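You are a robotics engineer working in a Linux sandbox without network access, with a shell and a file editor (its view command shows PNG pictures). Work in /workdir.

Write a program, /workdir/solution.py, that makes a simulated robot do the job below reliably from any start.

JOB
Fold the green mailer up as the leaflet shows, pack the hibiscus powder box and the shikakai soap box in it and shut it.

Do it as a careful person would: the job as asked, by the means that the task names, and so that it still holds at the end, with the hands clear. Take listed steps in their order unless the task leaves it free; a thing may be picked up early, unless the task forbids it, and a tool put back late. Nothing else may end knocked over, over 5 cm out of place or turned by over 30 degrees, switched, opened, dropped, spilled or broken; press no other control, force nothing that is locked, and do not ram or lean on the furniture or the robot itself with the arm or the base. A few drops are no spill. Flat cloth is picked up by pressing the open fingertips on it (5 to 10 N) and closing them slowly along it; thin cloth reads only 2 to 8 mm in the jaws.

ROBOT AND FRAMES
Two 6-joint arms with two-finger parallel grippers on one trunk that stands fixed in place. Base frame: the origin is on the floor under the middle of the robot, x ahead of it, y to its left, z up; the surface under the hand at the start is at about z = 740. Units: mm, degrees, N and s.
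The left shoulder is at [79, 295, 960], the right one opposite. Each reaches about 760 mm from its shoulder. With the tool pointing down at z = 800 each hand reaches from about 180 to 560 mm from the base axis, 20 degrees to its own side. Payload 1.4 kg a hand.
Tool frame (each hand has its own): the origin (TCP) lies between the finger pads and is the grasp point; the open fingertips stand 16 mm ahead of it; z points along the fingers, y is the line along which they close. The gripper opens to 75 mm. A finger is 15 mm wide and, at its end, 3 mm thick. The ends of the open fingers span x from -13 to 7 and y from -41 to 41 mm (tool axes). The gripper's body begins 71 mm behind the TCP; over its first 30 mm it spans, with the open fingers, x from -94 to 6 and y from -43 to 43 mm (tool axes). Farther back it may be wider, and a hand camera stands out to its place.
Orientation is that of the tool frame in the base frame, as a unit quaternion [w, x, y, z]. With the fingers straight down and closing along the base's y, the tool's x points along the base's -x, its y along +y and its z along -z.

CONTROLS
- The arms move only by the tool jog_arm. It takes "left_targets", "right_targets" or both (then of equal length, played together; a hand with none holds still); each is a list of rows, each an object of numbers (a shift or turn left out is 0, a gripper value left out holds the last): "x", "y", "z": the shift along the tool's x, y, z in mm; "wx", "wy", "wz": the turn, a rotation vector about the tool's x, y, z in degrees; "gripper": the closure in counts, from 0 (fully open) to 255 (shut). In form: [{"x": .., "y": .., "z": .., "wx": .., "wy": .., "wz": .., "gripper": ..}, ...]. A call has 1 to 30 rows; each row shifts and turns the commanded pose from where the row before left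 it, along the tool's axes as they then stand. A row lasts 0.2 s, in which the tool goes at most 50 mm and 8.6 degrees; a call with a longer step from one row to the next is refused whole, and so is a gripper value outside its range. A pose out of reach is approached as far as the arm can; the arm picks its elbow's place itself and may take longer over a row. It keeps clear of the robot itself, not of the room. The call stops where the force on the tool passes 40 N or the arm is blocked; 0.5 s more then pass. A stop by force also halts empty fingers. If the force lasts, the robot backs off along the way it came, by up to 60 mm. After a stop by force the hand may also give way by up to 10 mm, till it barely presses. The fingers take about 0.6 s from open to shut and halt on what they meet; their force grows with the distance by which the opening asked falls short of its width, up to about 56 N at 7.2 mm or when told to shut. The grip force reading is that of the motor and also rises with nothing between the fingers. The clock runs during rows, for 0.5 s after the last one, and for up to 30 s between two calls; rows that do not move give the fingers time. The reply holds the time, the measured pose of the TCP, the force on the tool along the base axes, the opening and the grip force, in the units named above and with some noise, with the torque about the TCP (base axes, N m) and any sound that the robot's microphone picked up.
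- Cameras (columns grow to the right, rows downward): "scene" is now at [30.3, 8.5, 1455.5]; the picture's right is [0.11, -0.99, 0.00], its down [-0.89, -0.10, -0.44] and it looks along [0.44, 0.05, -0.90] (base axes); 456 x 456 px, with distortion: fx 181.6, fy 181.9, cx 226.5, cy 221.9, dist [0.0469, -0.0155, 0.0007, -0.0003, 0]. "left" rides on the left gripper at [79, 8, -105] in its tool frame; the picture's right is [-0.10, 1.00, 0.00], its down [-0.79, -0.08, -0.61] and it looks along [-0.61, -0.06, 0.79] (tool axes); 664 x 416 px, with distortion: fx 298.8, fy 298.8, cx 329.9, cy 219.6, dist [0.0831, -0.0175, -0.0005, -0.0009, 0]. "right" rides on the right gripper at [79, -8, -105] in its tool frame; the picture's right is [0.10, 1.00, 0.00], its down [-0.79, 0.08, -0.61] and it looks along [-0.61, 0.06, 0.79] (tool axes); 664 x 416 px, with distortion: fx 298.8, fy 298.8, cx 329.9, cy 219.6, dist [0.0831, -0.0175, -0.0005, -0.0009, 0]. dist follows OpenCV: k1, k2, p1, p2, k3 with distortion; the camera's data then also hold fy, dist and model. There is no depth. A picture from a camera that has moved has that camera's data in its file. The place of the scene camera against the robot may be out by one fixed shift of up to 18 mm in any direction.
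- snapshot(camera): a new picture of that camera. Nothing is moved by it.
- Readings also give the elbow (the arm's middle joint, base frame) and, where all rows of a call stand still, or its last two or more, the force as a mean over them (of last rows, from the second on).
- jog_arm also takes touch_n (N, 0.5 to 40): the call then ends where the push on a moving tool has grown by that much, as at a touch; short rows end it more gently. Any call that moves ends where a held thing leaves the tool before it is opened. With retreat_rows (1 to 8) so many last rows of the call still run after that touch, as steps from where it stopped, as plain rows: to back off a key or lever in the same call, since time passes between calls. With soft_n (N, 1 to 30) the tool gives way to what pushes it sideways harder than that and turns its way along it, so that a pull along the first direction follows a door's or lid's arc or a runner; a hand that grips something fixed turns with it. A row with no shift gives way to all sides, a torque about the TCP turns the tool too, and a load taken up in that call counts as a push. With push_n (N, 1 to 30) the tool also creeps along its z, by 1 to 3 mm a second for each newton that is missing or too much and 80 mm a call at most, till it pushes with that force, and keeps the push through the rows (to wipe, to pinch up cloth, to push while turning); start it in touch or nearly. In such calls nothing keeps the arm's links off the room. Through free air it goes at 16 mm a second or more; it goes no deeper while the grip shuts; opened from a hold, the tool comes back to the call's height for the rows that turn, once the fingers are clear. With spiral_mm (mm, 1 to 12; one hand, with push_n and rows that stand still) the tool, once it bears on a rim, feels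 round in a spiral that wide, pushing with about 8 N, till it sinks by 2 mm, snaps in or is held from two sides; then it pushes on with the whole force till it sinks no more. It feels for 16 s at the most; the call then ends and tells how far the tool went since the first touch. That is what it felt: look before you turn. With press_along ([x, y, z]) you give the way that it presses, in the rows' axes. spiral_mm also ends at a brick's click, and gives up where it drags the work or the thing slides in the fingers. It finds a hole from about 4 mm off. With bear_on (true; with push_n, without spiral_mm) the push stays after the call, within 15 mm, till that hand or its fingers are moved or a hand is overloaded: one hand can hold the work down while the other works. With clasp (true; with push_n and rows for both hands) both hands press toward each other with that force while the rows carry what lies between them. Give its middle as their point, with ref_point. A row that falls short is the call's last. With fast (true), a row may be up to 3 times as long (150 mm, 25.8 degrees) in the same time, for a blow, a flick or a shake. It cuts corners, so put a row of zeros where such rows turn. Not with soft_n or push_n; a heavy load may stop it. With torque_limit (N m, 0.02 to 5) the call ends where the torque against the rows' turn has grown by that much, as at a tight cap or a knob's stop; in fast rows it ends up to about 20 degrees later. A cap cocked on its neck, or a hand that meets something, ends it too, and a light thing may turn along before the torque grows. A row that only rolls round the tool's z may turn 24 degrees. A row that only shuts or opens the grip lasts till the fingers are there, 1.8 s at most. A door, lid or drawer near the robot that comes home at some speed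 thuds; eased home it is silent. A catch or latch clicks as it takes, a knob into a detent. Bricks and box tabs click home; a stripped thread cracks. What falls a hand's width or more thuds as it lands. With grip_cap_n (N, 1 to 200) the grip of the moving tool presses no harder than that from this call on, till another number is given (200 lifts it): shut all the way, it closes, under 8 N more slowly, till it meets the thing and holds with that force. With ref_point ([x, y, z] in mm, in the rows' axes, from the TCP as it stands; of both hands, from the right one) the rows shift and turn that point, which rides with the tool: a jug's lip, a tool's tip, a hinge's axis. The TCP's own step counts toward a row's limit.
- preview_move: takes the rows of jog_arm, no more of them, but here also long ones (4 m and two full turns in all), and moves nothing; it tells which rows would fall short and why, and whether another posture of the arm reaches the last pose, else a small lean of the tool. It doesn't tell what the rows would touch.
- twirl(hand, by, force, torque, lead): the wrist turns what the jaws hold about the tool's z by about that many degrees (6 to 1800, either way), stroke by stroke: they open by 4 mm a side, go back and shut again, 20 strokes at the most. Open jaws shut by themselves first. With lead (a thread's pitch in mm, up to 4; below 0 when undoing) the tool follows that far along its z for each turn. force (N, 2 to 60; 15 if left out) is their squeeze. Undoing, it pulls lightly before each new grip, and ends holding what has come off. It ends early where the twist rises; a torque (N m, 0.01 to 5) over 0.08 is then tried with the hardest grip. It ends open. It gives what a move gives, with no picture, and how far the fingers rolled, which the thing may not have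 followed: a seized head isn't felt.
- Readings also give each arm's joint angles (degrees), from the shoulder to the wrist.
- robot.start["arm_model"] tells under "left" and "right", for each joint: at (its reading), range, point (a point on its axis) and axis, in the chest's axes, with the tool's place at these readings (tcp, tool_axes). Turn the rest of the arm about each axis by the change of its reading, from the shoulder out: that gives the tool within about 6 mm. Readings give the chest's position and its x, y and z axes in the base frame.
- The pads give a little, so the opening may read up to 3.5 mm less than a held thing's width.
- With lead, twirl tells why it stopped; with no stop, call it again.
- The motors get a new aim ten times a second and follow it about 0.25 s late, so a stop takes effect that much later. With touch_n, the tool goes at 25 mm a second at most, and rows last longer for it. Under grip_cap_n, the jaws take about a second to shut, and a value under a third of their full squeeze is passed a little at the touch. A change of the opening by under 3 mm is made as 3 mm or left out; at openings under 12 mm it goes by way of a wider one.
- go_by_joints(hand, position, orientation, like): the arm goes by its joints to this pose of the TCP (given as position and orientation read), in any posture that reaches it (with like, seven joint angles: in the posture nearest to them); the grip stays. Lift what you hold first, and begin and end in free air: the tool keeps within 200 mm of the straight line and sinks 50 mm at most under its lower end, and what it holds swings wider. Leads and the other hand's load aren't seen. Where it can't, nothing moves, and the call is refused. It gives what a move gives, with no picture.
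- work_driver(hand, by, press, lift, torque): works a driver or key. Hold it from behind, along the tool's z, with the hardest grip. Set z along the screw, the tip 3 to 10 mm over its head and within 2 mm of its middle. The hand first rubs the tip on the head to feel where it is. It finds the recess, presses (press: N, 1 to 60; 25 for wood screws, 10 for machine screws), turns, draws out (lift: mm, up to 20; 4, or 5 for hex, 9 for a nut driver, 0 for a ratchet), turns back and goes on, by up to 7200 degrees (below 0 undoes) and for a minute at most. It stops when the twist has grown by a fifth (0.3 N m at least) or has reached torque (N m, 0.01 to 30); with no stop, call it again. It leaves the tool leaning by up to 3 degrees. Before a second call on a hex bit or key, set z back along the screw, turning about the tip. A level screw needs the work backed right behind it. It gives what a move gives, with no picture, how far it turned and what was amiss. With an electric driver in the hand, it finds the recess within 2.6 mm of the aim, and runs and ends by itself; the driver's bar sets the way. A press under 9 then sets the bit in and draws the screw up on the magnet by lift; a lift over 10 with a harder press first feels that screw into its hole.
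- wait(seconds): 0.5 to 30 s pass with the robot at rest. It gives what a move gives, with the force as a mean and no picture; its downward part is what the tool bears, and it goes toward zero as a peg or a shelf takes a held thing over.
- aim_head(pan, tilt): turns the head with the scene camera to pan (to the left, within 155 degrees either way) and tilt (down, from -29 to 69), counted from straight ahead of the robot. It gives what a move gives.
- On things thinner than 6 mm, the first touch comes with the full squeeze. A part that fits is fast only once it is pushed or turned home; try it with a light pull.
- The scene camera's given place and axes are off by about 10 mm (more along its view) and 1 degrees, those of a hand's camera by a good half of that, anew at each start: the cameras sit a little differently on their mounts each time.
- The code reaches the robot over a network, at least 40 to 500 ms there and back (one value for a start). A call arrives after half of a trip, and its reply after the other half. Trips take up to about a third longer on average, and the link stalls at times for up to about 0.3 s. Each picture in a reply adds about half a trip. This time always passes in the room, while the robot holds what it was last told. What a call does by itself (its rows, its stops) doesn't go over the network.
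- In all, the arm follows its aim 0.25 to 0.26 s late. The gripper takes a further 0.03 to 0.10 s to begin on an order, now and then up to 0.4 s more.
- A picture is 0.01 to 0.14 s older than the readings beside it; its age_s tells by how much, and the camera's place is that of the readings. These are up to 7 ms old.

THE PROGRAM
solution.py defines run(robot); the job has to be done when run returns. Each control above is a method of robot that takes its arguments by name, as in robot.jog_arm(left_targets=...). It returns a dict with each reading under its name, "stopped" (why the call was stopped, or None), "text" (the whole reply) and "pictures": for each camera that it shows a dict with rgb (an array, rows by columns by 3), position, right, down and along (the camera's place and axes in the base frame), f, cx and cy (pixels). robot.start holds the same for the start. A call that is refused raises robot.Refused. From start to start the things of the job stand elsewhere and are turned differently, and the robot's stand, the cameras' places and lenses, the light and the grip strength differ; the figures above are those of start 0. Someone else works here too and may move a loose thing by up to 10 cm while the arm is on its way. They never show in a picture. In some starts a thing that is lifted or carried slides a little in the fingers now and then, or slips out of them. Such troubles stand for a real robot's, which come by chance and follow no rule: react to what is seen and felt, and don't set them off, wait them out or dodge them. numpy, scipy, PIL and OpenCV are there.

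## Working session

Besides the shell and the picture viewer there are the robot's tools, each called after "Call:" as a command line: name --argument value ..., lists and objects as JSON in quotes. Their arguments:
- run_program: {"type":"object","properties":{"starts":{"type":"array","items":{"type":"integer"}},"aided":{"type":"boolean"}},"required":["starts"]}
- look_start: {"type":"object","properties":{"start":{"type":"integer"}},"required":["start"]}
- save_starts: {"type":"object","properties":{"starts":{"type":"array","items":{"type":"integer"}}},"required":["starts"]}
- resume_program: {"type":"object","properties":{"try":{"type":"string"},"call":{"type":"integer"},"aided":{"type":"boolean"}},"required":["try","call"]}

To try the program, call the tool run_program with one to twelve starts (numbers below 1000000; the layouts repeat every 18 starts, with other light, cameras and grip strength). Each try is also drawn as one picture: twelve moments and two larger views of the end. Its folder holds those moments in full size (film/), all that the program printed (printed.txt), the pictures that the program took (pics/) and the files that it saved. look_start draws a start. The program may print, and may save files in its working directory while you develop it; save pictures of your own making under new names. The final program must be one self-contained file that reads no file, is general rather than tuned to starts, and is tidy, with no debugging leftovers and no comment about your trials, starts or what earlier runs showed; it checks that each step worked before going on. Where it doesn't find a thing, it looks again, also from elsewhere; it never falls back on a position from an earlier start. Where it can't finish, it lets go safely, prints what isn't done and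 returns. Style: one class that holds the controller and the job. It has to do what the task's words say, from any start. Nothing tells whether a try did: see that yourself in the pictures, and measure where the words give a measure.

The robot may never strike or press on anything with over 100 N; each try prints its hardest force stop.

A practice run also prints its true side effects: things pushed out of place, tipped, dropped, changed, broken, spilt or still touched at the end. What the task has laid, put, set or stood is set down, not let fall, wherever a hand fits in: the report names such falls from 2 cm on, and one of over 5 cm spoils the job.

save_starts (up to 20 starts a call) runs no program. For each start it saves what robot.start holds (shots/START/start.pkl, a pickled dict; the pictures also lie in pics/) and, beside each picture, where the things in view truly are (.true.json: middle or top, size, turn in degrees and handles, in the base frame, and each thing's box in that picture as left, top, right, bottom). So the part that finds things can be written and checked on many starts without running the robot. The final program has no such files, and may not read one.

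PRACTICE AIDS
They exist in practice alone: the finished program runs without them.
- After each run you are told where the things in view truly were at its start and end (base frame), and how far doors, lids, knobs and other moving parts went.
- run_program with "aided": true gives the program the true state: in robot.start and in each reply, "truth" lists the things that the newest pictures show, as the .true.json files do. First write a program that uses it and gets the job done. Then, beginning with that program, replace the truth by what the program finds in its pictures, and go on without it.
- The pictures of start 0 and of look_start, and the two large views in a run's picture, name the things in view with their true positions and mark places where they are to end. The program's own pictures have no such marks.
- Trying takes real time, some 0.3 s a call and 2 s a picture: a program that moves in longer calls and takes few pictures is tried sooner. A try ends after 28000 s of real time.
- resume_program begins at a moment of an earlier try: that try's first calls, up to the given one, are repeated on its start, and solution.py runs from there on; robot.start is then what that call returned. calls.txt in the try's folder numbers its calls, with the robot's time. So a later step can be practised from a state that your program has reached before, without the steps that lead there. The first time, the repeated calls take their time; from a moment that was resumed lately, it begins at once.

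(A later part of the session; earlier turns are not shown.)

Call:
run_program --starts '[308,318,320,321,322,323,324,325,326,327,328,329]' --aided true

```text
start 308: the program ran to its end; ended at 2026 s after 879 calls; force stops 1, the hardest at 40 N; side effects: none; picture: runs/111_start308/film.png
truly, at the start (base frame, mm): green mailer middle [307.0, -14.0, 741.0], turned -108.0 degrees; hibiscus powder box middle [332.0, 311.0, 749.0], turned -19.0 degrees; green mailer inside top [311.0, -16.0, 743.0], turned -108.0 degrees; shikakai soap box middle [278.0, 212.0, 749.0], turned -140.0 degrees; green mailer front wall middle [224.0, 12.0, 741.0], turned to 0.0 degrees (shut 90.0, open 0.0); green mailer right front ear middle [190.0, -97.0, 741.0], turned to -0.0 degrees (shut 90.0, open 0.0); green mailer right outer wall middle [269.0, -133.0, 741.0], turned to -0.0 degrees (shut 90.0, open 0.0); green mailer back wall middle [391.0, -41.0, 741.0], turned to -0.0 degrees (shut 90.0, open 0.0); green mailer right wall top middle [258.0, -167.0, 741.0], turned to 0.0 degrees (shut 90.0, open 0.0); green mailer left inner wall middle [367.0, 170.0, 741.0], turned to 0.0 degrees (shut 90.0, open 0.0); green mailer left front ear middle [260.0, 122.0, 741.0], turned to -0.0 degrees (shut 90.0, open 0.0); green mailer left outer wall middle [345.0, 105.0, 741.0], turned to -0.0 degrees (shut 90.0, open 0.0); green mailer right back ear middle [355.0, -150.0, 741.0], turned to 0.0 degrees (shut 90.0, open 0.0); green mailer left wall top middle [356.0, 138.0, 741.0], turned to 0.0 degrees (shut 90.0, open 0.0); green mailer right inner wall middle [248.0, -199.0, 741.0], turned to 0.0 degrees (shut 90.0, open 0.0); green mailer left back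 ear middle [425.0, 69.0, 741.0], turned to 0.0 degrees (shut 90.0, open 0.0)
truly, at the end (base frame, mm): green mailer left wall top middle [418.0, 67.0, 805.0], turned to 81.8 degrees (shut 90.0, open 0.0); green mailer right front ear middle [445.0, -115.0, 772.0], turned to 89.5 degrees (shut 90.0, open 0.0); green mailer right wall top middle [475.0, -104.0, 805.0], turned to 81.9 degrees (shut 90.0, open 0.0); green mailer left outer wall middle [417.0, 70.0, 773.0], turned to 89.6 degrees (shut 90.0, open 0.0); green mailer left inner wall middle [419.0, 63.0, 774.0], turned to 97.5 degrees (shut 90.0, open 0.0); green mailer left lid wing middle [422.0, 58.0, 779.0], turned to 93.7 degrees (shut 90.0, open 0.0); green mailer front wall middle [393.0, -37.0, 773.0], turned to 89.2 degrees (shut 90.0, open 0.0); green mailer tuck flap middle [395.0, -36.0, 772.0], turned to 88.4 degrees (shut 90.0, open 0.0); green mailer right lid wing middle [473.0, -95.0, 779.0], turned to 92.7 degrees (shut 90.0, open 0.0); green mailer right outer wall middle [476.0, -108.0, 773.0], turned to 89.6 degrees (shut 90.0, open 0.0); green mailer right inner wall middle [474.0, -101.0, 774.0], turned to 97.4 degrees (shut 90.0, open 0.0); green mailer lid middle [447.0, -19.0, 802.0], turned to 91.2 degrees (shut 90.0, open 0.0); folded uniform shorts middle [328.0, -617.0, 763.0], turned -90.0 degrees; folded uniform shorts middle [316.0, -626.0, 747.0], turned -91.0 degrees
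truly, parts that move: green mailer front wall turns from 90 (shut) to 0 (open) degrees: 0 at the start, 0 to 144.9 on the way, 89.2 at the end; green mailer right front ear turns from 90 (shut) to 0 (open) degrees: -0 at the start, -19.3 to 154.5 on the way, 89.5 at the end; green mailer right outer wall turns from 90 (shut) to 0 (open) degrees: -0 at the start, -0.1 to 90.4 on the way, 89.6 at the end; green mailer back wall turns from 90 (shut) to 0 (open) degrees: -0 at the start, -0.1 to 92.4 on the way, 91.2 at the end; green mailer right wall top turns from 90 (shut) to 0 (open) degrees: 0 at the start, -3.1 to 92.9 on the way, 81.9 at the end; green mailer left inner wall turns from 90 (shut) to 0 (open) degrees: 0 at the start, 0 to 104.3 on the way, 97.5 at the end; green mailer left front ear turns from 90 (shut) to 0 (open) degrees: -0 at the start, -19.3 to 156 on the way, 89.5 at the end; green mailer left outer wall turns from 90 (shut) to 0 (open) degrees: -0 at the start, -0.3 to 90.4 on the way, 89.6 at the end

start 318: the program ran to its end; ended at 2341 s after 990 calls; force stops 0; side effects: none; picture: runs/111_start318/film.png
truly, at the start (base frame, mm): green mailer middle [317.0, -98.0, 741.0], turned -108.0 degrees; hibiscus powder box middle [682.0, 15.0, 749.0], turned -136.0 degrees; green mailer inside top [321.0, -99.0, 743.0], turned -108.0 degrees; shikakai soap box middle [516.0, 36.0, 749.0], turned 60.0 degrees; green mailer left inner wall middle [377.0, 87.0, 741.0], turned to 0.0 degrees (shut 90.0, open 0.0); green mailer left wall top middle [367.0, 54.0, 741.0], turned to 0.0 degrees (shut 90.0, open 0.0); green mailer left front ear middle [270.0, 38.0, 741.0], turned to -0.0 degrees (shut 90.0, open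 0.0); green mailer left outer wall middle [356.0, 21.0, 741.0], turned to -0.0 degrees (shut 90.0, open 0.0); green mailer right outer wall middle [279.0, -217.0, 741.0], turned to -0.0 degrees (shut 90.0, open 0.0); green mailer back wall middle [401.0, -125.0, 741.0], turned to -0.0 degrees (shut 90.0, open 0.0); green mailer front wall middle [234.0, -71.0, 741.0], turned to 0.0 degrees (shut 90.0, open 0.0); green mailer right back ear middle [364.0, -234.0, 741.0], turned to 0.0 degrees (shut 90.0, open 0.0); green mailer right front ear middle [199.0, -181.0, 741.0], turned to -0.0 degrees (shut 90.0, open 0.0); green mailer right wall top middle [268.0, -250.0, 741.0], turned to 0.0 degrees (shut 90.0, open 0.0); green mailer right inner wall middle [257.0, -283.0, 741.0], turned to 0.0 degrees (shut 90.0, open 0.0); green mailer left back ear middle [435.0, -16.0, 741.0], turned to 0.0 degrees (shut 90.0, open 0.0)
truly, at the end (base frame, mm): green mailer right front ear middle [443.0, -154.0, 772.0], turned to 89.5 degrees (shut 90.0, open 0.0); green mailer right wall top middle [473.0, -143.0, 805.0], turned to 80.5 degrees (shut 90.0, open 0.0); green mailer front wall middle [388.0, -78.0, 773.0], turned to 89.2 degrees (shut 90.0, open 0.0); green mailer tuck flap middle [391.0, -77.0, 772.0], turned to 88.4 degrees (shut 90.0, open 0.0); green mailer right lid wing middle [470.0, -134.0, 779.0], turned to 92.6 degrees (shut 90.0, open 0.0); green mailer right inner wall middle [471.0, -140.0, 775.0], turned to 98.7 degrees (shut 90.0, open 0.0); green mailer right outer wall middle [474.0, -146.0, 773.0], turned to 89.6 degrees (shut 90.0, open 0.0); green mailer lid middle [442.0, -58.0, 802.0], turned to 91.2 degrees (shut 90.0, open 0.0); green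 mailer left wall top middle [410.0, 26.0, 805.0], turned to 82.5 degrees (shut 90.0, open 0.0); green mailer left outer wall middle [409.0, 29.0, 773.0], turned to 89.6 degrees (shut 90.0, open 0.0); green mailer left inner wall middle [411.0, 22.0, 774.0], turned to 96.8 degrees (shut 90.0, open 0.0); green mailer left lid wing middle [414.0, 17.0, 779.0], turned to 93.4 degrees (shut 90.0, open 0.0); green mailer back wall middle [494.0, -39.0, 773.0], turned to 91.2 degrees (shut 90.0, open 0.0); mailer leaflet middle [607.0, -418.0, 873.0], turned -133.0 degrees; uniform shorts middle [122.0, -619.0, 767.0], its own corners (two of the hem, then the upper outer ends) [[149.0, -641.0, 746.0], [159.0, -648.0, 753.0], [91.0, -671.0, 745.0], [43.0, -564.0, 747.0]], the middle of its top edge [8.0, -647.0, 749.0], 34% lying open
truly, parts that move: green mailer left inner wall turns from 90 (shut) to 0 (open) degrees: 0 at the start, -0.1 to 110.8 on the way, 96.8 at the end; green mailer left wall top turns from 90 (shut) to 0 (open) degrees: 0 at the start, -2.4 to 99.2 on the way, 82.5 at the end; green mailer left front ear turns from 90 (shut) to 0 (open) degrees: -0 at the start, -19.1 to 158.9 on the way, 89.5 at the end; green mailer left outer wall turns from 90 (shut) to 0 (open) degrees: -0 at the start, -3.7 to 90.4 on the way, 89.6 at the end; green mailer right outer wall turns from 90 (shut) to 0 (open) degrees: -0 at the start, -0.1 to 90.5 on the way, 89.6 at the end; green mailer back wall turns from 90 (shut) to 0 (open) degrees: -0 at the start, -0.1 to 91.7 on the way, 91.2 at the end; green mailer front wall turns from 90 (shut) to 0 (open) degrees: 0 at the start, 0 to 144.8 on the way, 89.2 at the end; green mailer right back ear turns from 90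 (shut) to 0 (open) degrees: 0 at the start, -17.7 to 143.6 on the way, 89.5 at the end

start 320: the program ran to its end; ended at 1949 s after 801 calls; force stops 0; side effects: none; picture: runs/111_start320/film.png
truly, at the start (base frame, mm): green mailer middle [435.0, -46.0, 741.0], turned -114.0 degrees; hibiscus powder box middle [675.0, 173.0, 749.0], turned -32.0 degrees; green mailer inside top [438.0, -47.0, 743.0], turned -114.0 degrees; shikakai soap box middle [438.0, 260.0, 749.0], turned 25.0 degrees; green mailer right front ear middle [309.0, -116.0, 741.0], turned to -0.0 degrees (shut 90.0, open 0.0); green mailer right outer wall middle [385.0, -160.0, 741.0], turned to -0.0 degrees (shut 90.0, open 0.0); green mailer right wall top middle [371.0, -192.0, 741.0], turned to 0.0 degrees (shut 90.0, open 0.0); green mailer front wall middle [354.0, -10.0, 741.0], turned to 0.0 degrees (shut 90.0, open 0.0); green mailer right inner wall middle [357.0, -223.0, 741.0], turned to 0.0 degrees (shut 90.0, open 0.0); green mailer right back ear middle [468.0, -186.0, 741.0], turned to 0.0 degrees (shut 90.0, open 0.0); green mailer left front ear middle [401.0, 94.0, 741.0], turned to -0.0 degrees (shut 90.0, open 0.0); green mailer back wall middle [515.0, -81.0, 741.0], turned to -0.0 degrees (shut 90.0, open 0.0); green mailer left outer wall middle [485.0, 69.0, 741.0], turned to -0.0 degrees (shut 90.0, open 0.0); green mailer left wall top middle [499.0, 101.0, 741.0], turned to 0.0 degrees (shut 90.0, open 0.0); green mailer right lid wing middle [553.0, -212.0, 741.0], turned to 0.0 degrees (shut 90.0, open 0.0); green mailer left inner wall middle [512.0, 132.0, 741.0], turned to 0.0 degrees (shut 90.0, open 0.0)
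truly, at the end (base frame, mm): green mailer left wall top middle [442.0, 67.0, 805.0], turned to 81.0 degrees (shut 90.0, open 0.0); green mailer right wall top middle [484.0, -109.0, 805.0], turned to 79.8 degrees (shut 90.0, open 0.0); green mailer left outer wall middle [442.0, 70.0, 773.0], turned to 89.6 degrees (shut 90.0, open 0.0); green mailer left inner wall middle [443.0, 63.0, 775.0], turned to 98.3 degrees (shut 90.0, open 0.0); green mailer left lid wing middle [445.0, 59.0, 779.0], turned to 90.3 degrees (shut 90.0, open 0.0); green mailer right outer wall middle [485.0, -112.0, 773.0], turned to 89.6 degrees (shut 90.0, open 0.0); green mailer front wall middle [408.0, -34.0, 773.0], turned to 89.2 degrees (shut 90.0, open 0.0); green mailer right lid wing middle [483.0, -99.0, 779.0], turned to 92.4 degrees (shut 90.0, open 0.0); green mailer right inner wall middle [484.0, -105.0, 775.0], turned to 99.4 degrees (shut 90.0, open 0.0); green mailer tuck flap middle [411.0, -33.0, 772.0], turned to 88.4 degrees (shut 90.0, open 0.0); green mailer lid middle [464.0, -21.0, 802.0], turned to 91.2 degrees (shut 90.0, open 0.0); folded uniform shorts middle [428.0, -567.0, 763.0], turned -90.0 degrees; folded uniform shorts middle [416.0, -576.0, 747.0], turned -91.0 degrees
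truly, parts that move: green mailer right front ear turns from 90 (shut) to 0 (open) degrees: -0 at the start, -19.2 to 157.3 on the way, 89.5 at the end; green mailer right outer wall turns from 90 (shut) to 0 (open) degrees: -0 at the start, -0.1 to 90.5 on the way, 89.6 at the end; green mailer right wall top turns from 90 (shut) to 0 (open) degrees: 0 at the start, -2.3 to 94.9 on the way, 79.8 at the end; green mailer front wall turns from 90 (shut) to 0 (open) degrees: 0 at the start, 0 to 144.9 on the way, 89.2 at the end; green mailer right inner wall turns from 90 (shut) to 0 (open) degrees: 0 at the start, 0 to 112.6 on the way, 99.4 at the end; green mailer right back ear turns from 90 (shut) to 0 (open) degrees: 0 at the start, -19.2 to 147.5 on the way, 89.5 at the end; green mailer left front ear turns from 90 (shut) to 0 (open) degrees: -0 at the start, -19.2 to 163.6 on the way, 89.5 at the end; green mailer back wall turns from 90 (shut) to 0 (open) degrees: -0 at the start, -0.1 to 92.4 on the way, 91.2 at the end

start 321: the program ran to its end; ended at 2656 s after 1060 calls; force stops 0; side effects: none; picture: runs/111_start321/film.png
truly, at the start (base frame, mm): green mailer middle [303.0, -90.0, 741.0], turned -149.0 degrees; hibiscus powder box middle [582.0, 21.0, 749.0], turned 86.0 degrees; green mailer inside top [305.0, -93.0, 743.0], turned -149.0 degrees; shikakai soap box middle [508.0, 120.0, 749.0], turned 151.0 degrees; green mailer back wall middle [349.0, -165.0, 741.0], turned to -0.0 degrees (shut 90.0, open 0.0); green mailer right back ear middle [250.0, -224.0, 741.0], turned to 0.0 degrees (shut 90.0, open 0.0); green mailer right outer wall middle [197.0, -155.0, 741.0], turned to -0.0 degrees (shut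 90.0, open 0.0); green mailer front wall middle [258.0, -15.0, 741.0], turned to 0.0 degrees (shut 90.0, open 0.0); green mailer left back ear middle [447.0, -104.0, 741.0], turned to 0.0 degrees (shut 90.0, open 0.0); green mailer lid middle [394.0, -239.0, 741.0], turned to -0.0 degrees (shut 90.0, open 0.0); green mailer left outer wall middle [410.0, -25.0, 741.0], turned to -0.0 degrees (shut 90.0, open 0.0); green mailer right lid wing middle [305.0, -294.0, 741.0], turned to 0.0 degrees (shut 90.0, open 0.0); green mailer left front ear middle [356.0, 44.0, 741.0], turned to -0.0 degrees (shut 90.0, open 0.0); green mailer left wall top middle [440.0, -6.0, 741.0], turned to 0.0 degrees (shut 90.0, open 0.0); green mailer left lid wing middle [484.0, -184.0, 741.0], turned to 0.0 degrees (shut 90.0, open 0.0); green mailer left inner wall middle [469.0, 11.0, 741.0], turned to 0.0 degrees (shut 90.0, open 0.0)
truly, at the end (base frame, mm): green mailer middle [453.0, -31.0, 741.0], turned -70.0 degrees; green mailer left wall top middle [422.0, 53.0, 805.0], turned to 80.4 degrees (shut 90.0, open 0.0); green mailer right wall top middle [484.0, -116.0, 805.0], turned to 81.7 degrees (shut 90.0, open 0.0); green mailer front wall middle [400.0, -51.0, 773.0], turned to 89.2 degrees (shut 90.0, open 0.0); green mailer tuck flap middle [402.0, -50.0, 772.0], turned to 88.4 degrees (shut 90.0, open 0.0); green mailer left outer wall middle [420.0, 56.0, 773.0], turned to 89.6 degrees (shut 90.0, open 0.0); green mailer left inner wall middle [423.0, 50.0, 775.0], turned to 98.9 degrees (shut 90.0, open 0.0); green mailer right lid wing middle [482.0, -107.0, 779.0], turned to 91.7 degrees (shut 90.0, open 0.0); green mailer right outer wall middle [485.0, -119.0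, 773.0], turned to 89.6 degrees (shut 90.0, open 0.0); green mailer right inner wall middle [483.0, -112.0, 775.0], turned to 97.6 degrees (shut 90.0, open 0.0); green mailer lid middle [453.0, -31.0, 802.0], turned to 91.2 degrees (shut 90.0, open 0.0); uniform shorts middle [122.0, -619.0, 767.0], its own corners (two of the hem, then the upper outer ends) [[149.0, -641.0, 746.0], [159.0, -648.0, 753.0], [91.0, -671.0, 745.0], [43.0, -564.0, 747.0]], the middle of its top edge [8.0, -647.0, 749.0], 34% lying open
truly, parts that move: green mailer back wall turns from 90 (shut) to 0 (open) degrees: -0 at the start, -0.1 to 92.4 on the way, 91.2 at the end; green mailer right back ear turns from 90 (shut) to 0 (open) degrees: 0 at the start, -20.7 to 145.7 on the way, 89.5 at the end; green mailer right outer wall turns from 90 (shut) to 0 (open) degrees: -0 at the start, -0.4 to 90.4 on the way, 89.6 at the end; green mailer front wall turns from 90 (shut) to 0 (open) degrees: 0 at the start, 0 to 146.9 on the way, 89.2 at the end; green mailer left back ear turns from 90 (shut) to 0 (open) degrees: 0 at the start, -20.7 to 149.9 on the way, 89.5 at the end; green mailer lid turns from 90 (shut) to 0 (open) degrees: -0 at the start, -1.5 to 91.2 on the way, 91.2 at the end; green mailer left outer wall turns from 90 (shut) to 0 (open) degrees: -0 at the start, -0.1 to 90.4 on the way, 89.6 at the end; green mailer right lid wing turns from 90 (shut) to 0 (open) degrees: 0 at the start, 0 to 153.6 on the way, 91.7 at the end

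start 322: the program ran to its end; ended at 2479 s after 1014 calls; force stops 0; side effects: none; picture: runs/111_start322/film.png
truly, at the start (base frame, mm): green mailer middle [314.0, -149.0, 741.0], turned 156.0 degrees; hibiscus powder box middle [501.0, 6.0, 749.0], turned -79.0 degrees; green mailer inside top [313.0, -153.0, 743.0], turned 156.0 degrees; shikakai soap box middle [533.0, 198.0, 749.0], turned -52.0 degrees; green mailer back wall middle [279.0, -230.0, 741.0], turned to -0.0 degrees (shut 90.0, open 0.0); green mailer left back ear middle [385.0, -274.0, 741.0], turned to 0.0 degrees (shut 90.0, open 0.0); green mailer left outer wall middle [429.0, -199.0, 741.0], turned to -0.0 degrees (shut 90.0, open 0.0); green mailer left wall top middle [461.0, -213.0, 741.0], turned to 0.0 degrees (shut 90.0, open 0.0); green mailer front wall middle [349.0, -68.0, 741.0], turned to 0.0 degrees (shut 90.0, open 0.0); green mailer lid middle [245.0, -309.0, 741.0], turned to -0.0 degrees (shut 90.0, open 0.0); green mailer left front ear middle [454.0, -115.0, 741.0], turned to -0.0 degrees (shut 90.0, open 0.0); green mailer left lid wing middle [341.0, -351.0, 741.0], turned to 0.0 degrees (shut 90.0, open 0.0); green mailer left inner wall middle [492.0, -226.0, 741.0], turned to 0.0 degrees (shut 90.0, open 0.0); green mailer right back ear middle [174.0, -182.0, 741.0], turned to 0.0 degrees (shut 90.0, open 0.0); green mailer right outer wall middle [200.0, -99.0, 741.0], turned to -0.0 degrees (shut 90.0, open 0.0); green mailer right front ear middle [243.0, -24.0, 741.0], turned to -0.0 degrees (shut 90.0, open 0.0)
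truly, at the end (base frame, mm): green mailer left wall top middle [420.0, 61.0, 805.0], turned to 81.3 degrees (shut 90.0, open 0.0); green mailer right front ear middle [452.0, -119.0, 772.0], turned to 89.5 degrees (shut 90.0, open 0.0); green mailer right wall top middle [482.0, -109.0, 805.0], turned to 80.8 degrees (shut 90.0, open 0.0); green mailer left outer wall middle [419.0, 64.0, 773.0], turned to 89.6 degrees (shut 90.0, open 0.0); green mailer front wall middle [398.0, -44.0, 773.0], turned to 89.2 degrees (shut 90.0, open 0.0); green mailer left inner wall middle [421.0, 57.0, 775.0], turned to 97.9 degrees (shut 90.0, open 0.0); green mailer left lid wing middle [424.0, 52.0, 779.0], turned to 92.6 degrees (shut 90.0, open 0.0); green mailer tuck flap middle [400.0, -43.0, 772.0], turned to 88.4 degrees (shut 90.0, open 0.0); green mailer right lid wing middle [480.0, -100.0, 779.0], turned to 91.1 degrees (shut 90.0, open 0.0); green mailer right outer wall middle [483.0, -112.0, 773.0], turned to 89.6 degrees (shut 90.0, open 0.0); green mailer right inner wall middle [481.0, -105.0, 775.0], turned to 98.4 degrees (shut 90.0, open 0.0); green mailer lid middle [451.0, -24.0, 802.0], turned to 91.2 degrees (shut 90.0, open 0.0); mailer leaflet middle [608.0, -391.0, 873.0], turned -134.0 degrees; uniform shorts middle [122.0, -619.0, 767.0], its own corners (two of the hem, then the upper outer ends) [[149.0, -641.0, 746.0], [159.0, -648.0, 753.0], [91.0, -671.0, 745.0], [43.0, -564.0, 747.0]], the middle of its top edge [8.0, -647.0, 749.0], 34% lying open
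truly, parts that move: green mailer back wall turns from 90 (shut) to 0 (open) degrees: -0 at the start, -0.1 to 92.4 on the way, 91.2 at the end; green mailer left back ear turns from 90 (shut) to 0 (open) degrees: 0 at the start, -17.5 to 147.1 on the way, 89.5 at the end; green mailer left outer wall turns from 90 (shut) to 0 (open) degrees: -0 at the start, -0.1 to 90.4 on the way, 89.6 at the end; green mailer left wall top turns from 90 (shut) to 0 (open) degrees: 0 at the start, -2.3 to 99.3 on the way, 81.3 at the end; green mailer front wall turns from 90 (shut) to 0 (open) degrees: 0 at the start, 0 to 145.2 on the way, 89.2 at the end; green mailer lid turns from 90 (shut) to 0 (open) degrees: -0 at the start, -2.5 to 91.2 on the way, 91.2 at the end; green mailer left front ear turns from 90 (shut) to 0 (open) degrees: -0 at the start, -20.1 to 159.7 on the way, 89.5 at the end; green mailer left lid wing turns from 90 (shut) to 0 (open) degrees: 0 at the start, 0 to 155 on the way, 92.6 at the end

start 323: the program ran to its end; ended at 2063 s after 782 calls; force stops 0; side effects: none; picture: runs/111_start323/film.png
truly, at the start (base frame, mm): green mailer middle [475.0, -77.0, 741.0], turned 177.0 degrees; hibiscus powder box middle [591.0, 161.0, 749.0], turned 160.0 degrees; green mailer inside top [474.0, -81.0, 743.0], turned 177.0 degrees; shikakai soap box middle [363.0, 224.0, 749.0], turned 93.0 degrees; green mailer right wall top middle [315.0, -68.0, 741.0], turned to 0.0 degrees (shut 90.0, open 0.0); green mailer right front ear middle [365.0, 16.0, 741.0], turned to -0.0 degrees (shut 90.0, open 0.0); green mailer right inner wall middle [281.0, -66.0, 741.0], turned to 0.0 degrees (shut 90.0, open 0.0); green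 mailer right outer wall middle [350.0, -70.0, 741.0], turned to -0.0 degrees (shut 90.0, open 0.0); green mailer right back ear middle [355.0, -157.0, 741.0], turned to 0.0 degrees (shut 90.0, open 0.0); green mailer right lid wing middle [360.0, -246.0, 741.0], turned to 0.0 degrees (shut 90.0, open 0.0); green mailer back wall middle [470.0, -165.0, 741.0], turned to -0.0 degrees (shut 90.0, open 0.0); green mailer front wall middle [479.0, 11.0, 741.0], turned to 0.0 degrees (shut 90.0, open 0.0); green mailer lid middle [465.0, -251.0, 741.0], turned to -0.0 degrees (shut 90.0, open 0.0); green mailer tuck flap middle [460.0, -334.0, 741.0], turned to -0.0 degrees (shut 90.0, open 0.0); green mailer left back ear middle [585.0, -170.0, 741.0], turned to 0.0 degrees (shut 90.0, open 0.0); green mailer left front ear middle [594.0, 3.0, 741.0], turned to -0.0 degrees (shut 90.0, open 0.0)
truly, at the end (base frame, mm): green mailer middle [448.0, -18.0, 741.0], turned -72.0 degrees; green mailer left wall top middle [420.0, 67.0, 805.0], turned to 80.6 degrees (shut 90.0, open 0.0); green mailer right wall top middle [477.0, -104.0, 805.0], turned to 77.7 degrees (shut 90.0, open 0.0); green mailer left outer wall middle [419.0, 70.0, 773.0], turned to 89.6 degrees (shut 90.0, open 0.0); green mailer left inner wall middle [421.0, 64.0, 775.0], turned to 98.7 degrees (shut 90.0, open 0.0); green mailer left lid wing middle [424.0, 59.0, 779.0], turned to 92.6 degrees (shut 90.0, open 0.0); green mailer front wall middle [394.0, -36.0, 773.0], turned to 89.2 degrees (shut 90.0, open 0.0); green mailer tuck flap middle [397.0, -35.0, 772.0], turned to 88.4 degrees (shut 90.0, open 0.0); green mailer right outer wall middle [478.0, -107.0, 773.0], turned to 89.7 degrees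 (shut 90.0, open 0.0); green mailer right lid wing middle [474.0, -95.0, 779.0], turned to 93.9 degrees (shut 90.0, open 0.0); green mailer right inner wall middle [475.0, -101.0, 775.0], turned to 101.5 degrees (shut 90.0, open 0.0); green mailer lid middle [449.0, -18.0, 802.0], turned to 91.2 degrees (shut 90.0, open 0.0); folded uniform shorts middle [378.0, -617.0, 763.0], turned -90.0 degrees
truly, parts that move: green mailer right wall top turns from 90 (shut) to 0 (open) degrees: 0 at the start, -2.7 to 89 on the way, 77.7 at the end; green mailer right front ear turns from 90 (shut) to 0 (open) degrees: -0 at the start, -21.2 to 160.3 on the way, 89.5 at the end; green mailer right inner wall turns from 90 (shut) to 0 (open) degrees: 0 at the start, -0.1 to 112 on the way, 101.5 at the end; green mailer right outer wall turns from 90 (shut) to 0 (open) degrees: -0 at the start, -0.4 to 90.5 on the way, 89.7 at the end; green mailer right back ear turns from 90 (shut) to 0 (open) degrees: 0 at the start, -20.7 to 141.3 on the way, 89.5 at the end; green mailer right lid wing turns from 90 (shut) to 0 (open) degrees: 0 at the start, 0 to 157 on the way, 93.9 at the end; green mailer back wall turns from 90 (shut) to 0 (open) degrees: -0 at the start, -0.1 to 91.3 on the way, 91.2 at the end; green mailer front wall turns from 90 (shut) to 0 (open) degrees: 0 at the start, 0 to 145.6 on the way, 89.2 at the end

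start 324: the program ran to its end; ended at 2001 s after 873 calls; force stops 0; side effects: none; picture: runs/111_start324/film.png
truly, at the start (base frame, mm): green mailer middle [368.0, -145.0, 741.0], turned -59.0 degrees; hibiscus powder box middle [463.0, 191.0, 749.0], turned -136.0 degrees; green mailer inside top [371.0, -143.0, 743.0], turned -59.0 degrees; shikakai soap box middle [360.0, 300.0, 749.0], turned -36.0 degrees; green mailer left inner wall middle [269.0, 22.0, 741.0], turned to 0.0 degrees (shut 90.0, open 0.0); green mailer left wall top middle [286.0, -8.0, 741.0], turned to 0.0 degrees (shut 90.0, open 0.0); green mailer front wall middle [292.0, -190.0, 741.0], turned to 0.0 degrees (shut 90.0, open 0.0); green mailer left front ear middle [235.0, -91.0, 741.0], turned to -0.0 degrees (shut 90.0, open 0.0); green mailer left back ear middle [384.0, -2.0, 741.0], turned to 0.0 degrees (shut 90.0, open 0.0); green mailer left outer wall middle [304.0, -38.0, 741.0], turned to -0.0 degrees (shut 90.0, open 0.0); green mailer left lid wing middle [465.0, 34.0, 741.0], turned to 0.0 degrees (shut 90.0, open 0.0); green mailer back wall middle [444.0, -101.0, 741.0], turned to -0.0 degrees (shut 90.0, open 0.0); green mailer right front ear middle [352.0, -288.0, 741.0], turned to -0.0 degrees (shut 90.0, open 0.0); green mailer right outer wall middle [431.0, -253.0, 741.0], turned to -0.0 degrees (shut 90.0, open 0.0); green mailer right back ear middle [501.0, -200.0, 741.0], turned to 0.0 degrees (shut 90.0, open 0.0); green mailer right wall top middle [449.0, -283.0, 741.0], turned to 0.0 degrees (shut 90.0, open 0.0)
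truly, at the end (base frame, mm): green mailer right front ear middle [451.0, -137.0, 772.0], turned to 89.5 degrees (shut 90.0, open 0.0); green mailer right wall top middle [481.0, -126.0, 805.0], turned to 81.0 degrees (shut 90.0, open 0.0); green mailer left wall top middle [419.0, 44.0, 805.0], turned to 81.2 degrees (shut 90.0, open 0.0); green mailer front wall middle [397.0, -61.0, 773.0], turned to 89.2 degrees (shut 90.0, open 0.0); green mailer tuck flap middle [400.0, -60.0, 772.0], turned to 88.3 degrees (shut 90.0, open 0.0); green mailer right lid wing middle [479.0, -117.0, 779.0], turned to 92.9 degrees (shut 90.0, open 0.0); green mailer right outer wall middle [482.0, -129.0, 773.0], turned to 89.6 degrees (shut 90.0, open 0.0); green mailer right inner wall middle [480.0, -122.0, 775.0], turned to 98.3 degrees (shut 90.0, open 0.0); green mailer left outer wall middle [418.0, 47.0, 773.0], turned to 89.6 degrees (shut 90.0, open 0.0); green mailer left inner wall middle [420.0, 40.0, 775.0], turned to 98.0 degrees (shut 90.0, open 0.0); green mailer lid middle [450.0, -41.0, 802.0], turned to 91.3 degrees (shut 90.0, open 0.0); green mailer left lid wing middle [423.0, 35.0, 779.0], turned to 92.0 degrees (shut 90.0, open 0.0); folded uniform shorts middle [328.0, -617.0, 763.0], turned -90.0 degrees; folded uniform shorts middle [316.0, -626.0, 747.0], turned -91.0 degrees
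truly, parts that move: green mailer left inner wall turns from 90 (shut) to 0 (open) degrees: 0 at the start, 0 to 108.3 on the way, 98 at the end; green mailer left wall top turns from 90 (shut) to 0 (open) degrees: 0 at the start, -2.4 to 98.9 on the way, 81.2 at the end; green mailer front wall turns from 90 (shut) to 0 (open) degrees: 0 at the start, 0 to 145.2 on the way, 89.2 at the end; green mailer left front ear turns from 90 (shut) to 0 (open) degrees: -0 at the start, -20 to 156.4 on the way, 89.5 at the end; green mailer left back ear turns from 90 (shut) to 0 (open) degrees: 0 at the start, -20 to 145.7 on the way, 89.5 at the end; green mailer left outer wall turns from 90 (shut) to 0 (open) degrees: -0 at the start, -0.1 to 90.3 on the way, 89.6 at the end; green mailer left lid wing turns from 90 (shut) to 0 (open) degrees: 0 at the start, -4.6 to 155.8 on the way, 92 at the end; green mailer back wall turns from 90 (shut) to 0 (open) degrees: -0 at the start, -0.1 to 92.4 on the way, 91.1 at the end

start 325: the program ran to its end; ended at 1955 s after 818 calls; force stops 0; side effects: none; picture: runs/111_start325/film.png
truly, at the start (base frame, mm): green mailer middle [467.0, -44.0, 741.0], turned -109.0 degrees; hibiscus powder box middle [455.0, 336.0, 749.0], turned -143.0 degrees; green mailer inside top [471.0, -45.0, 743.0], turned -109.0 degrees; shikakai soap box middle [368.0, 225.0, 749.0], turned -47.0 degrees; green mailer right front ear middle [347.0, -124.0, 741.0], turned to -0.0 degrees (shut 90.0, open 0.0); green mailer front wall middle [384.0, -15.0, 741.0], turned to 0.0 degrees (shut 90.0, open 0.0); green mailer right outer wall middle [426.0, -162.0, 741.0], turned to -0.0 degrees (shut 90.0, open 0.0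); green mailer right wall top middle [414.0, -195.0, 741.0], turned to 0.0 degrees (shut 90.0, open 0.0); green mailer right inner wall middle [403.0, -227.0, 741.0], turned to 0.0 degrees (shut 90.0, open 0.0); green mailer right back ear middle [511.0, -181.0, 741.0], turned to 0.0 degrees (shut 90.0, open 0.0); green mailer left front ear middle [423.0, 93.0, 741.0], turned to -0.0 degrees (shut 90.0, open 0.0); green mailer back wall middle [550.0, -73.0, 741.0], turned to -0.0 degrees (shut 90.0, open 0.0); green mailer left outer wall middle [508.0, 74.0, 741.0], turned to -0.0 degrees (shut 90.0, open 0.0); green mailer left wall top middle [520.0, 107.0, 741.0], turned to 0.0 degrees (shut 90.0, open 0.0); green mailer right lid wing middle [598.0, -201.0, 741.0], turned to 0.0 degrees (shut 90.0, open 0.0); green mailer left inner wall middle [531.0, 139.0, 741.0], turned to 0.0 degrees (shut 90.0, open 0.0)
truly, at the end (base frame, mm): green mailer middle [437.0, 20.0, 741.0], turned -111.0 degrees; green mailer right wall top middle [404.0, -64.0, 805.0], turned to 80.4 degrees (shut 90.0, open 0.0); green mailer left wall top middle [469.0, 104.0, 805.0], turned to 81.7 degrees (shut 90.0, open 0.0); green mailer right outer wall middle [403.0, -67.0, 773.0], turned to 89.6 degrees (shut 90.0, open 0.0); green mailer right inner wall middle [406.0, -61.0, 775.0], turned to 98.9 degrees (shut 90.0, open 0.0); green mailer right lid wing middle [409.0, -56.0, 779.0], turned to 93.0 degrees (shut 90.0, open 0.0); green mailer front wall middle [383.0, 40.0, 773.0], turned to 89.3 degrees (shut 90.0, open 0.0); green mailer left outer wall middle [470.0, 107.0, 773.0], turned to 89.6 degrees (shut 90.0, open 0.0); green mailer left inner wall middle [467.0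, 101.0, 775.0], turned to 97.6 degrees (shut 90.0, open 0.0); green mailer lid middle [437.0, 20.0, 802.0], turned to 91.3 degrees (shut 90.0, open 0.0); folded uniform shorts middle [428.0, -567.0, 763.0], turned -90.0 degrees; folded uniform shorts middle [416.0, -576.0, 747.0], turned -91.0 degrees
truly, parts that move: green mailer right front ear turns from 90 (shut) to 0 (open) degrees: -0 at the start, -27.3 to 160.8 on the way, 89.5 at the end; green mailer front wall turns from 90 (shut) to 0 (open) degrees: 0 at the start, 0 to 147.7 on the way, 89.3 at the end; green mailer right outer wall turns from 90 (shut) to 0 (open) degrees: -0 at the start, -0.1 to 90.5 on the way, 89.6 at the end; green mailer right wall top turns from 90 (shut) to 0 (open) degrees: 0 at the start, -2.3 to 96.1 on the way, 80.4 at the end; green mailer right inner wall turns from 90 (shut) to 0 (open) degrees: 0 at the start, 0 to 110.7 on the way, 98.9 at the end; green mailer right back ear turns from 90 (shut) to 0 (open) degrees: 0 at the start, -16.7 to 146.4 on the way, 89.5 at the end; green mailer left front ear turns from 90 (shut) to 0 (open) degrees: -0 at the start, -27.3 to 162 on the way, 89.5 at the end; green mailer back wall turns from 90 (shut) to 0 (open) degrees: -0 at the start, -0.1 to 92.4 on the way, 91.1 at the end

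start 326: the program ran to its end; ended at 1908 s after 839 calls; force stops 0; side effects: none; picture: runs/111_start326/film.png
truly, at the start (base frame, mm): green mailer middle [307.0, -14.0, 741.0], turned -108.0 degrees; hibiscus powder box middle [332.0, 311.0, 749.0], turned -19.0 degrees; green mailer inside top [311.0, -16.0, 743.0], turned -108.0 degrees; shikakai soap box middle [278.0, 212.0, 749.0], turned -140.0 degrees; green mailer front wall middle [224.0, 12.0, 741.0], turned to 0.0 degrees (shut 90.0, open 0.0); green mailer left inner wall middle [367.0, 170.0, 741.0], turned to 0.0 degrees (shut 90.0, open 0.0); green mailer right front ear middle [190.0, -97.0, 741.0], turned to -0.0 degrees (shut 90.0, open 0.0); green mailer right outer wall middle [269.0, -133.0, 741.0], turned to -0.0 degrees (shut 90.0, open 0.0); green mailer left wall top middle [356.0, 138.0, 741.0], turned to 0.0 degrees (shut 90.0, open 0.0); green mailer back wall middle [391.0, -41.0, 741.0], turned to -0.0 degrees (shut 90.0, open 0.0); green mailer left front ear middle [260.0, 122.0, 741.0], turned to -0.0 degrees (shut 90.0, open 0.0); green mailer left outer wall middle [345.0, 105.0, 741.0], turned to -0.0 degrees (shut 90.0, open 0.0); green mailer right wall top middle [258.0, -167.0, 741.0], turned to 0.0 degrees (shut 90.0, open 0.0); green mailer right back ear middle [355.0, -150.0, 741.0], turned to 0.0 degrees (shut 90.0, open 0.0); green mailer left back ear middle [425.0, 69.0, 741.0], turned to 0.0 degrees (shut 90.0, open 0.0); green mailer right inner wall middle [248.0, -199.0, 741.0], turned to 0.0 degrees (shut 90.0, open 0.0)
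truly, at the end (base frame, mm): green mailer left wall top middle [407.0, 68.0, 805.0], turned to 80.8 degrees (shut 90.0, open 0.0); green mailer left outer wall middle [406.0, 71.0, 773.0], turned to 89.6 degrees (shut 90.0, open 0.0); green mailer right wall top middle [471.0, -101.0, 805.0], turned to 78.5 degrees (shut 90.0, open 0.0); green mailer left inner wall middle [409.0, 64.0, 775.0], turned to 98.4 degrees (shut 90.0, open 0.0); green mailer left lid wing middle [411.0, 60.0, 779.0], turned to 90.7 degrees (shut 90.0, open 0.0); green mailer front wall middle [386.0, -36.0, 773.0], turned to 89.2 degrees (shut 90.0, open 0.0); green mailer tuck flap middle [389.0, -35.0, 772.0], turned to 88.3 degrees (shut 90.0, open 0.0); green mailer right lid wing middle [469.0, -93.0, 779.0], turned to 90.9 degrees (shut 90.0, open 0.0); green mailer right outer wall middle [472.0, -104.0, 773.0], turned to 89.7 degrees (shut 90.0, open 0.0); green mailer right inner wall middle [469.0, -97.0, 775.0], turned to 100.8 degrees (shut 90.0, open 0.0); green mailer lid middle [439.0, -16.0, 802.0], turned to 91.2 degrees (shut 90.0, open 0.0); folded uniform shorts middle [328.0, -617.0, 763.0], turned -90.0 degrees; folded uniform shorts middle [316.0, -626.0, 747.0], turned -91.0 degrees
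truly, parts that move: green mailer front wall turns from 90 (shut) to 0 (open) degrees: 0 at the start, 0 to 144 on the way, 89.2 at the end; green mailer left inner wall turns from 90 (shut) to 0 (open) degrees: 0 at the start, 0 to 110.7 on the way, 98.4 at the end; green mailer right front ear turns from 90 (shut) to 0 (open) degrees: -0 at the start, -17 to 160.7 on the way, 89.5 at the end; green mailer right outer wall turns from 90 (shut) to 0 (open) degrees: -0 at the start, -0.1 to 90.5 on the way, 89.7 at the end; green mailer left wall top turns from 90 (shut) to 0 (open) degrees: 0 at the start, -2.3 to 99.2 on the way, 80.8 at the end; green mailer back wall turns from 90 (shut) to 0 (open) degrees: -0 at the start, -0.1 to 91.3 on the way, 91.2 at the end; green mailer left front ear turns from 90 (shut) to 0 (open) degrees: -0 at the start, -17 to 162.1 on the way, 89.5 at the end; green mailer left outer wall turns from 90 (shut) to 0 (open) degrees: -0 at the start, -0.1 to 90.4 on the way, 89.6 at the end

start 327: the program ran to its end; ended at 2108 s after 905 calls; force stops 0; side effects: none; picture: runs/111_start327/film.png
truly, at the start (base frame, mm): green mailer middle [320.0, -160.0, 741.0], turned -121.0 degrees; hibiscus powder box middle [612.0, -16.0, 749.0], turned -25.0 degrees; green mailer inside top [324.0, -162.0, 743.0], turned -121.0 degrees; shikakai soap box middle [559.0, 166.0, 749.0], turned 109.0 degrees; green mailer front wall middle [245.0, -115.0, 741.0], turned to 0.0 degrees (shut 90.0, open 0.0); green mailer back wall middle [396.0, -205.0, 741.0], turned to -0.0 degrees (shut 90.0, open 0.0); green mailer right outer wall middle [256.0, -268.0, 741.0], turned to -0.0 degrees (shut 90.0, open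 0.0); green mailer right front ear middle [187.0, -215.0, 741.0], turned to -0.0 degrees (shut 90.0, open 0.0); green mailer left outer wall middle [384.0, -53.0, 741.0], turned to -0.0 degrees (shut 90.0, open 0.0); green mailer right back ear middle [336.0, -303.0, 741.0], turned to 0.0 degrees (shut 90.0, open 0.0); green mailer left front ear middle [305.0, -17.0, 741.0], turned to -0.0 degrees (shut 90.0, open 0.0); green mailer right wall top middle [238.0, -298.0, 741.0], turned to 0.0 degrees (shut 90.0, open 0.0); green mailer left back ear middle [453.0, -106.0, 741.0], turned to 0.0 degrees (shut 90.0, open 0.0); green mailer left wall top middle [402.0, -23.0, 741.0], turned to 0.0 degrees (shut 90.0, open 0.0); green mailer right inner wall middle [221.0, -327.0, 741.0], turned to 0.0 degrees (shut 90.0, open 0.0); green mailer lid middle [470.0, -250.0, 741.0], turned to -0.0 degrees (shut 90.0, open 0.0)
truly, at the end (base frame, mm): green mailer middle [439.0, -42.0, 741.0], turned -69.0 degrees; green mailer right front ear middle [441.0, -138.0, 772.0], turned to 89.5 degrees (shut 90.0, open 0.0); green mailer right wall top middle [470.0, -126.0, 805.0], turned to 80.7 degrees (shut 90.0, open 0.0); green mailer front wall middle [385.0, -62.0, 773.0], turned to 89.2 degrees (shut 90.0, open 0.0); green mailer left wall top middle [407.0, 42.0, 805.0], turned to 81.1 degrees (shut 90.0, open 0.0); green mailer tuck flap middle [388.0, -61.0, 772.0], turned to 88.4 degrees (shut 90.0, open 0.0); green mailer right lid wing middle [468.0, -118.0, 779.0], turned to 92.4 degrees (shut 90.0, open 0.0); green mailer right outer wall middle [472.0, -130.0, 773.0], turned to 89.6 degrees (shut 90.0, open 0.0); green mailer right inner wall middle [469.0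, -123.0, 775.0], turned to 98.6 degrees (shut 90.0, open 0.0); green mailer left outer wall middle [406.0, 46.0, 773.0], turned to 89.6 degrees (shut 90.0, open 0.0); green mailer lid middle [439.0, -42.0, 802.0], turned to 91.2 degrees (shut 90.0, open 0.0); green mailer left inner wall middle [408.0, 39.0, 775.0], turned to 98.2 degrees (shut 90.0, open 0.0); green mailer left lid wing middle [411.0, 34.0, 779.0], turned to 92.1 degrees (shut 90.0, open 0.0); folded uniform shorts middle [-28.0, -492.0, 763.0], turned -135.0 degrees; uniform shorts middle [193.0, -619.0, 767.0], its own corners (two of the hem, then the upper outer ends) [[220.0, -641.0, 746.0], [230.0, -648.0, 753.0], [161.0, -671.0, 745.0], [114.0, -564.0, 747.0]], the middle of its top edge [79.0, -647.0, 749.0], 34% lying open; folded uniform shorts middle [-43.0, -489.0, 747.0], turned -136.0 degrees
truly, parts that move: green mailer front wall turns from 90 (shut) to 0 (open) degrees: 0 at the start, 0 to 144.6 on the way, 89.2 at the end; green mailer back wall turns from 90 (shut) to 0 (open) degrees: -0 at the start, -0.1 to 92.4 on the way, 91.2 at the end; green mailer right outer wall turns from 90 (shut) to 0 (open) degrees: -0 at the start, -0.2 to 90.5 on the way, 89.6 at the end; green mailer right front ear turns from 90 (shut) to 0 (open) degrees: -0 at the start, -18.5 to 157.2 on the way, 89.5 at the end; green mailer left outer wall turns from 90 (shut) to 0 (open) degrees: -0 at the start, -0.1 to 90.4 on the way, 89.6 at the end; green mailer right back ear turns from 90 (shut) to 0 (open) degrees: 0 at the start, -18.9 to 146.4 on the way, 89.5 at the end; green mailer left front ear turns from 90 (shut) to 0 (open) degrees: -0 at the start, -18.5 to 159.9 on the way, 89.5 at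 the end; green mailer right wall top turns from 90 (shut) to 0 (open) degrees: 0 at the start, -2.3 to 98.9 on the way, 80.7 at the end

start 328: the program ran to its end; ended at 1982 s after 860 calls; force stops 0; side effects: none; picture: runs/111_start328/film.png
truly, at the start (base frame, mm): green mailer middle [387.0, -168.0, 741.0], turned 95.0 degrees; hibiscus powder box middle [606.0, 119.0, 749.0], turned 63.0 degrees; green mailer inside top [383.0, -168.0, 743.0], turned 95.0 degrees; shikakai soap box middle [569.0, -11.0, 749.0], turned 15.0 degrees; green mailer back wall middle [299.0, -175.0, 741.0], turned to -0.0 degrees (shut 90.0, open 0.0); green mailer left back ear middle [310.0, -289.0, 741.0], turned to 0.0 degrees (shut 90.0, open 0.0); green mailer left outer wall middle [397.0, -292.0, 741.0], turned to -0.0 degrees (shut 90.0, open 0.0); green mailer left lid wing middle [222.0, -287.0, 741.0], turned to 0.0 degrees (shut 90.0, open 0.0); green mailer lid middle [213.0, -182.0, 741.0], turned to -0.0 degrees (shut 90.0, open 0.0); green mailer left wall top middle [400.0, -327.0, 741.0], turned to 0.0 degrees (shut 90.0, open 0.0); green mailer left inner wall middle [403.0, -361.0, 741.0], turned to 0.0 degrees (shut 90.0, open 0.0); green mailer front wall middle [475.0, -161.0, 741.0], turned to 0.0 degrees (shut 90.0, open 0.0); green mailer left front ear middle [483.0, -275.0, 741.0], turned to -0.0 degrees (shut 90.0, open 0.0); green mailer right back ear middle [292.0, -60.0, 741.0], turned to 0.0 degrees (shut 90.0, open 0.0); green mailer right outer wall middle [377.0, -43.0, 741.0], turned to -0.0 degrees (shut 90.0, open 0.0); green mailer right lid wing middle [205.0, -77.0, 741.0], turned to 0.0 degrees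 (shut 90.0, open 0.0)
truly, at the end (base frame, mm): green mailer right wall top middle [431.0, -63.0, 805.0], turned to 81.6 degrees (shut 90.0, open 0.0); green mailer right front ear middle [401.0, -52.0, 772.0], turned to 89.5 degrees (shut 90.0, open 0.0); green mailer left wall top middle [493.0, 106.0, 805.0], turned to 80.7 degrees (shut 90.0, open 0.0); green mailer right outer wall middle [430.0, -67.0, 773.0], turned to 89.6 degrees (shut 90.0, open 0.0); green mailer right inner wall middle [433.0, -60.0, 775.0], turned to 97.7 degrees (shut 90.0, open 0.0); green mailer right lid wing middle [435.0, -55.0, 779.0], turned to 93.4 degrees (shut 90.0, open 0.0); green mailer front wall middle [409.0, 41.0, 773.0], turned to 89.2 degrees (shut 90.0, open 0.0); green mailer tuck flap middle [411.0, 40.0, 772.0], turned to 88.4 degrees (shut 90.0, open 0.0); green mailer left outer wall middle [494.0, 109.0, 773.0], turned to 89.6 degrees (shut 90.0, open 0.0); green mailer left inner wall middle [492.0, 103.0, 775.0], turned to 98.6 degrees (shut 90.0, open 0.0); green mailer lid middle [462.0, 21.0, 802.0], turned to 91.2 degrees (shut 90.0, open 0.0); folded uniform shorts middle [-28.0, -492.0, 763.0], turned -135.0 degrees; uniform shorts middle [193.0, -619.0, 767.0], its own corners (two of the hem, then the upper outer ends) [[220.0, -641.0, 746.0], [230.0, -648.0, 753.0], [161.0, -671.0, 745.0], [114.0, -564.0, 747.0]], the middle of its top edge [79.0, -647.0, 749.0], 34% lying open; folded uniform shorts middle [-43.0, -489.0, 747.0], turned -136.0 degrees; washing tray middle [182.0, -628.0, 762.0], turned -135.0 degrees
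truly, parts that move: green mailer back wall turns from 90 (shut) to 0 (open) degrees: -0 at the start, -0.1 to 92.4 on the way, 91.2 at the end; green mailer left back ear turns from 90 (shut) to 0 (open) degrees: 0 at the start, -14.8 to 145.8 on the way, 89.5 at the end; green mailer left outer wall turns from 90 (shut) to 0 (open) degrees: -0 at the start, -0.1 to 90.3 on the way, 89.6 at the end; green mailer left lid wing turns from 90 (shut) to 0 (open) degrees: 0 at the start, -1.3 to 155.7 on the way, 93.1 at the end; green mailer lid turns from 90 (shut) to 0 (open) degrees: -0 at the start, -1.9 to 91.3 on the way, 91.2 at the end; green mailer left wall top turns from 90 (shut) to 0 (open) degrees: 0 at the start, -2.9 to 98.9 on the way, 80.7 at the end; green mailer left inner wall turns from 90 (shut) to 0 (open) degrees: 0 at the start, -0.1 to 108.2 on the way, 98.6 at the end; green mailer front wall turns from 90 (shut) to 0 (open) degrees: 0 at the start, 0 to 145.5 on the way, 89.2 at the end

start 329: the program ran to its end; ended at 2489 s after 1139 calls; force stops 0; side effects: none; picture: runs/111_start329/film.png
truly, at the start (base frame, mm): green mailer middle [382.0, -173.0, 741.0], turned 140.0 degrees; hibiscus powder box middle [564.0, 13.0, 749.0], turned 111.0 degrees; green mailer inside top [379.0, -177.0, 743.0], turned 140.0 degrees; shikakai soap box middle [405.0, 106.0, 749.0], turned -162.0 degrees; green mailer right inner wall middle [233.0, -49.0, 741.0], turned to 0.0 degrees (shut 90.0, open 0.0); green mailer right front ear middle [349.0, -33.0, 741.0], turned to -0.0 degrees (shut 90.0, open 0.0); green mailer right wall top middle [259.0, -71.0, 741.0], turned to 0.0 degrees (shut 90.0, open 0.0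); green mailer right outer wall middle [286.0, -93.0, 741.0], turned to -0.0 degrees (shut 90.0, open 0.0); green mailer back wall middle [325.0, -241.0, 741.0], turned to -0.0 degrees (shut 90.0, open 0.0); green mailer lid middle [270.0, -307.0, 741.0], turned to -0.0 degrees (shut 90.0, open 0.0); green mailer right back ear middle [238.0, -166.0, 741.0], turned to 0.0 degrees (shut 90.0, open 0.0); green mailer left back ear middle [415.0, -314.0, 741.0], turned to 0.0 degrees (shut 90.0, open 0.0); green mailer right lid wing middle [189.0, -240.0, 741.0], turned to 0.0 degrees (shut 90.0, open 0.0); green mailer left lid wing middle [351.0, -375.0, 741.0], turned to 0.0 degrees (shut 90.0, open 0.0); green mailer left outer wall middle [478.0, -254.0, 741.0], turned to -0.0 degrees (shut 90.0, open 0.0); green mailer front wall middle [438.0, -106.0, 741.0], turned to 0.0 degrees (shut 90.0, open 0.0)
truly, at the end (base frame, mm): green mailer right front ear middle [454.0, -161.0, 772.0], turned to 89.5 degrees (shut 90.0, open 0.0); green mailer right wall top middle [484.0, -151.0, 805.0], turned to 80.1 degrees (shut 90.0, open 0.0); green mailer front wall middle [402.0, -83.0, 773.0], turned to 89.2 degrees (shut 90.0, open 0.0); green mailer tuck flap middle [405.0, -82.0, 772.0], turned to 88.4 degrees (shut 90.0, open 0.0); green mailer right lid wing middle [482.0, -143.0, 779.0], turned to 91.1 degrees (shut 90.0, open 0.0); green mailer right inner wall middle [483.0, -147.0, 775.0], turned to 99.2 degrees (shut 90.0, open 0.0); green mailer right outer wall middle [485.0, -154.0, 773.0], turned to 89.6 degrees (shut 90.0, open 0.0); green mailer lid middle [456.0, -65.0, 802.0], turned to 91.2 degrees (shut 90.0, open 0.0); green mailer left wall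 top middle [428.0, 20.0, 805.0], turned to 81.7 degrees (shut 90.0, open 0.0); green mailer left outer wall middle [427.0, 24.0, 773.0], turned to 89.6 degrees (shut 90.0, open 0.0); green mailer left inner wall middle [429.0, 17.0, 774.0], turned to 97.5 degrees (shut 90.0, open 0.0); green mailer left lid wing middle [432.0, 12.0, 779.0], turned to 93.7 degrees (shut 90.0, open 0.0); mailer leaflet middle [590.0, -424.0, 873.0], turned -135.0 degrees; green mailer back wall middle [509.0, -48.0, 773.0], turned to 91.2 degrees (shut 90.0, open 0.0)
truly, parts that move: green mailer right inner wall turns from 90 (shut) to 0 (open) degrees: 0 at the start, 0 to 112 on the way, 99.2 at the end; green mailer right front ear turns from 90 (shut) to 0 (open) degrees: -0 at the start, -20.4 to 159.1 on the way, 89.5 at the end; green mailer right wall top turns from 90 (shut) to 0 (open) degrees: 0 at the start, -2.6 to 98.6 on the way, 80.1 at the end; green mailer right outer wall turns from 90 (shut) to 0 (open) degrees: -0 at the start, -0.1 to 90.5 on the way, 89.6 at the end; green mailer back wall turns from 90 (shut) to 0 (open) degrees: -0 at the start, -0.1 to 92.4 on the way, 91.2 at the end; green mailer lid turns from 90 (shut) to 0 (open) degrees: -0 at the start, -1.5 to 91.2 on the way, 91.2 at the end; green mailer right back ear turns from 90 (shut) to 0 (open) degrees: 0 at the start, -17.8 to 149.3 on the way, 89.5 at the end; green mailer left back ear turns from 90 (shut) to 0 (open) degrees: 0 at the start, -17.8 to 149.6 on the way, 89.5 at the end
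```

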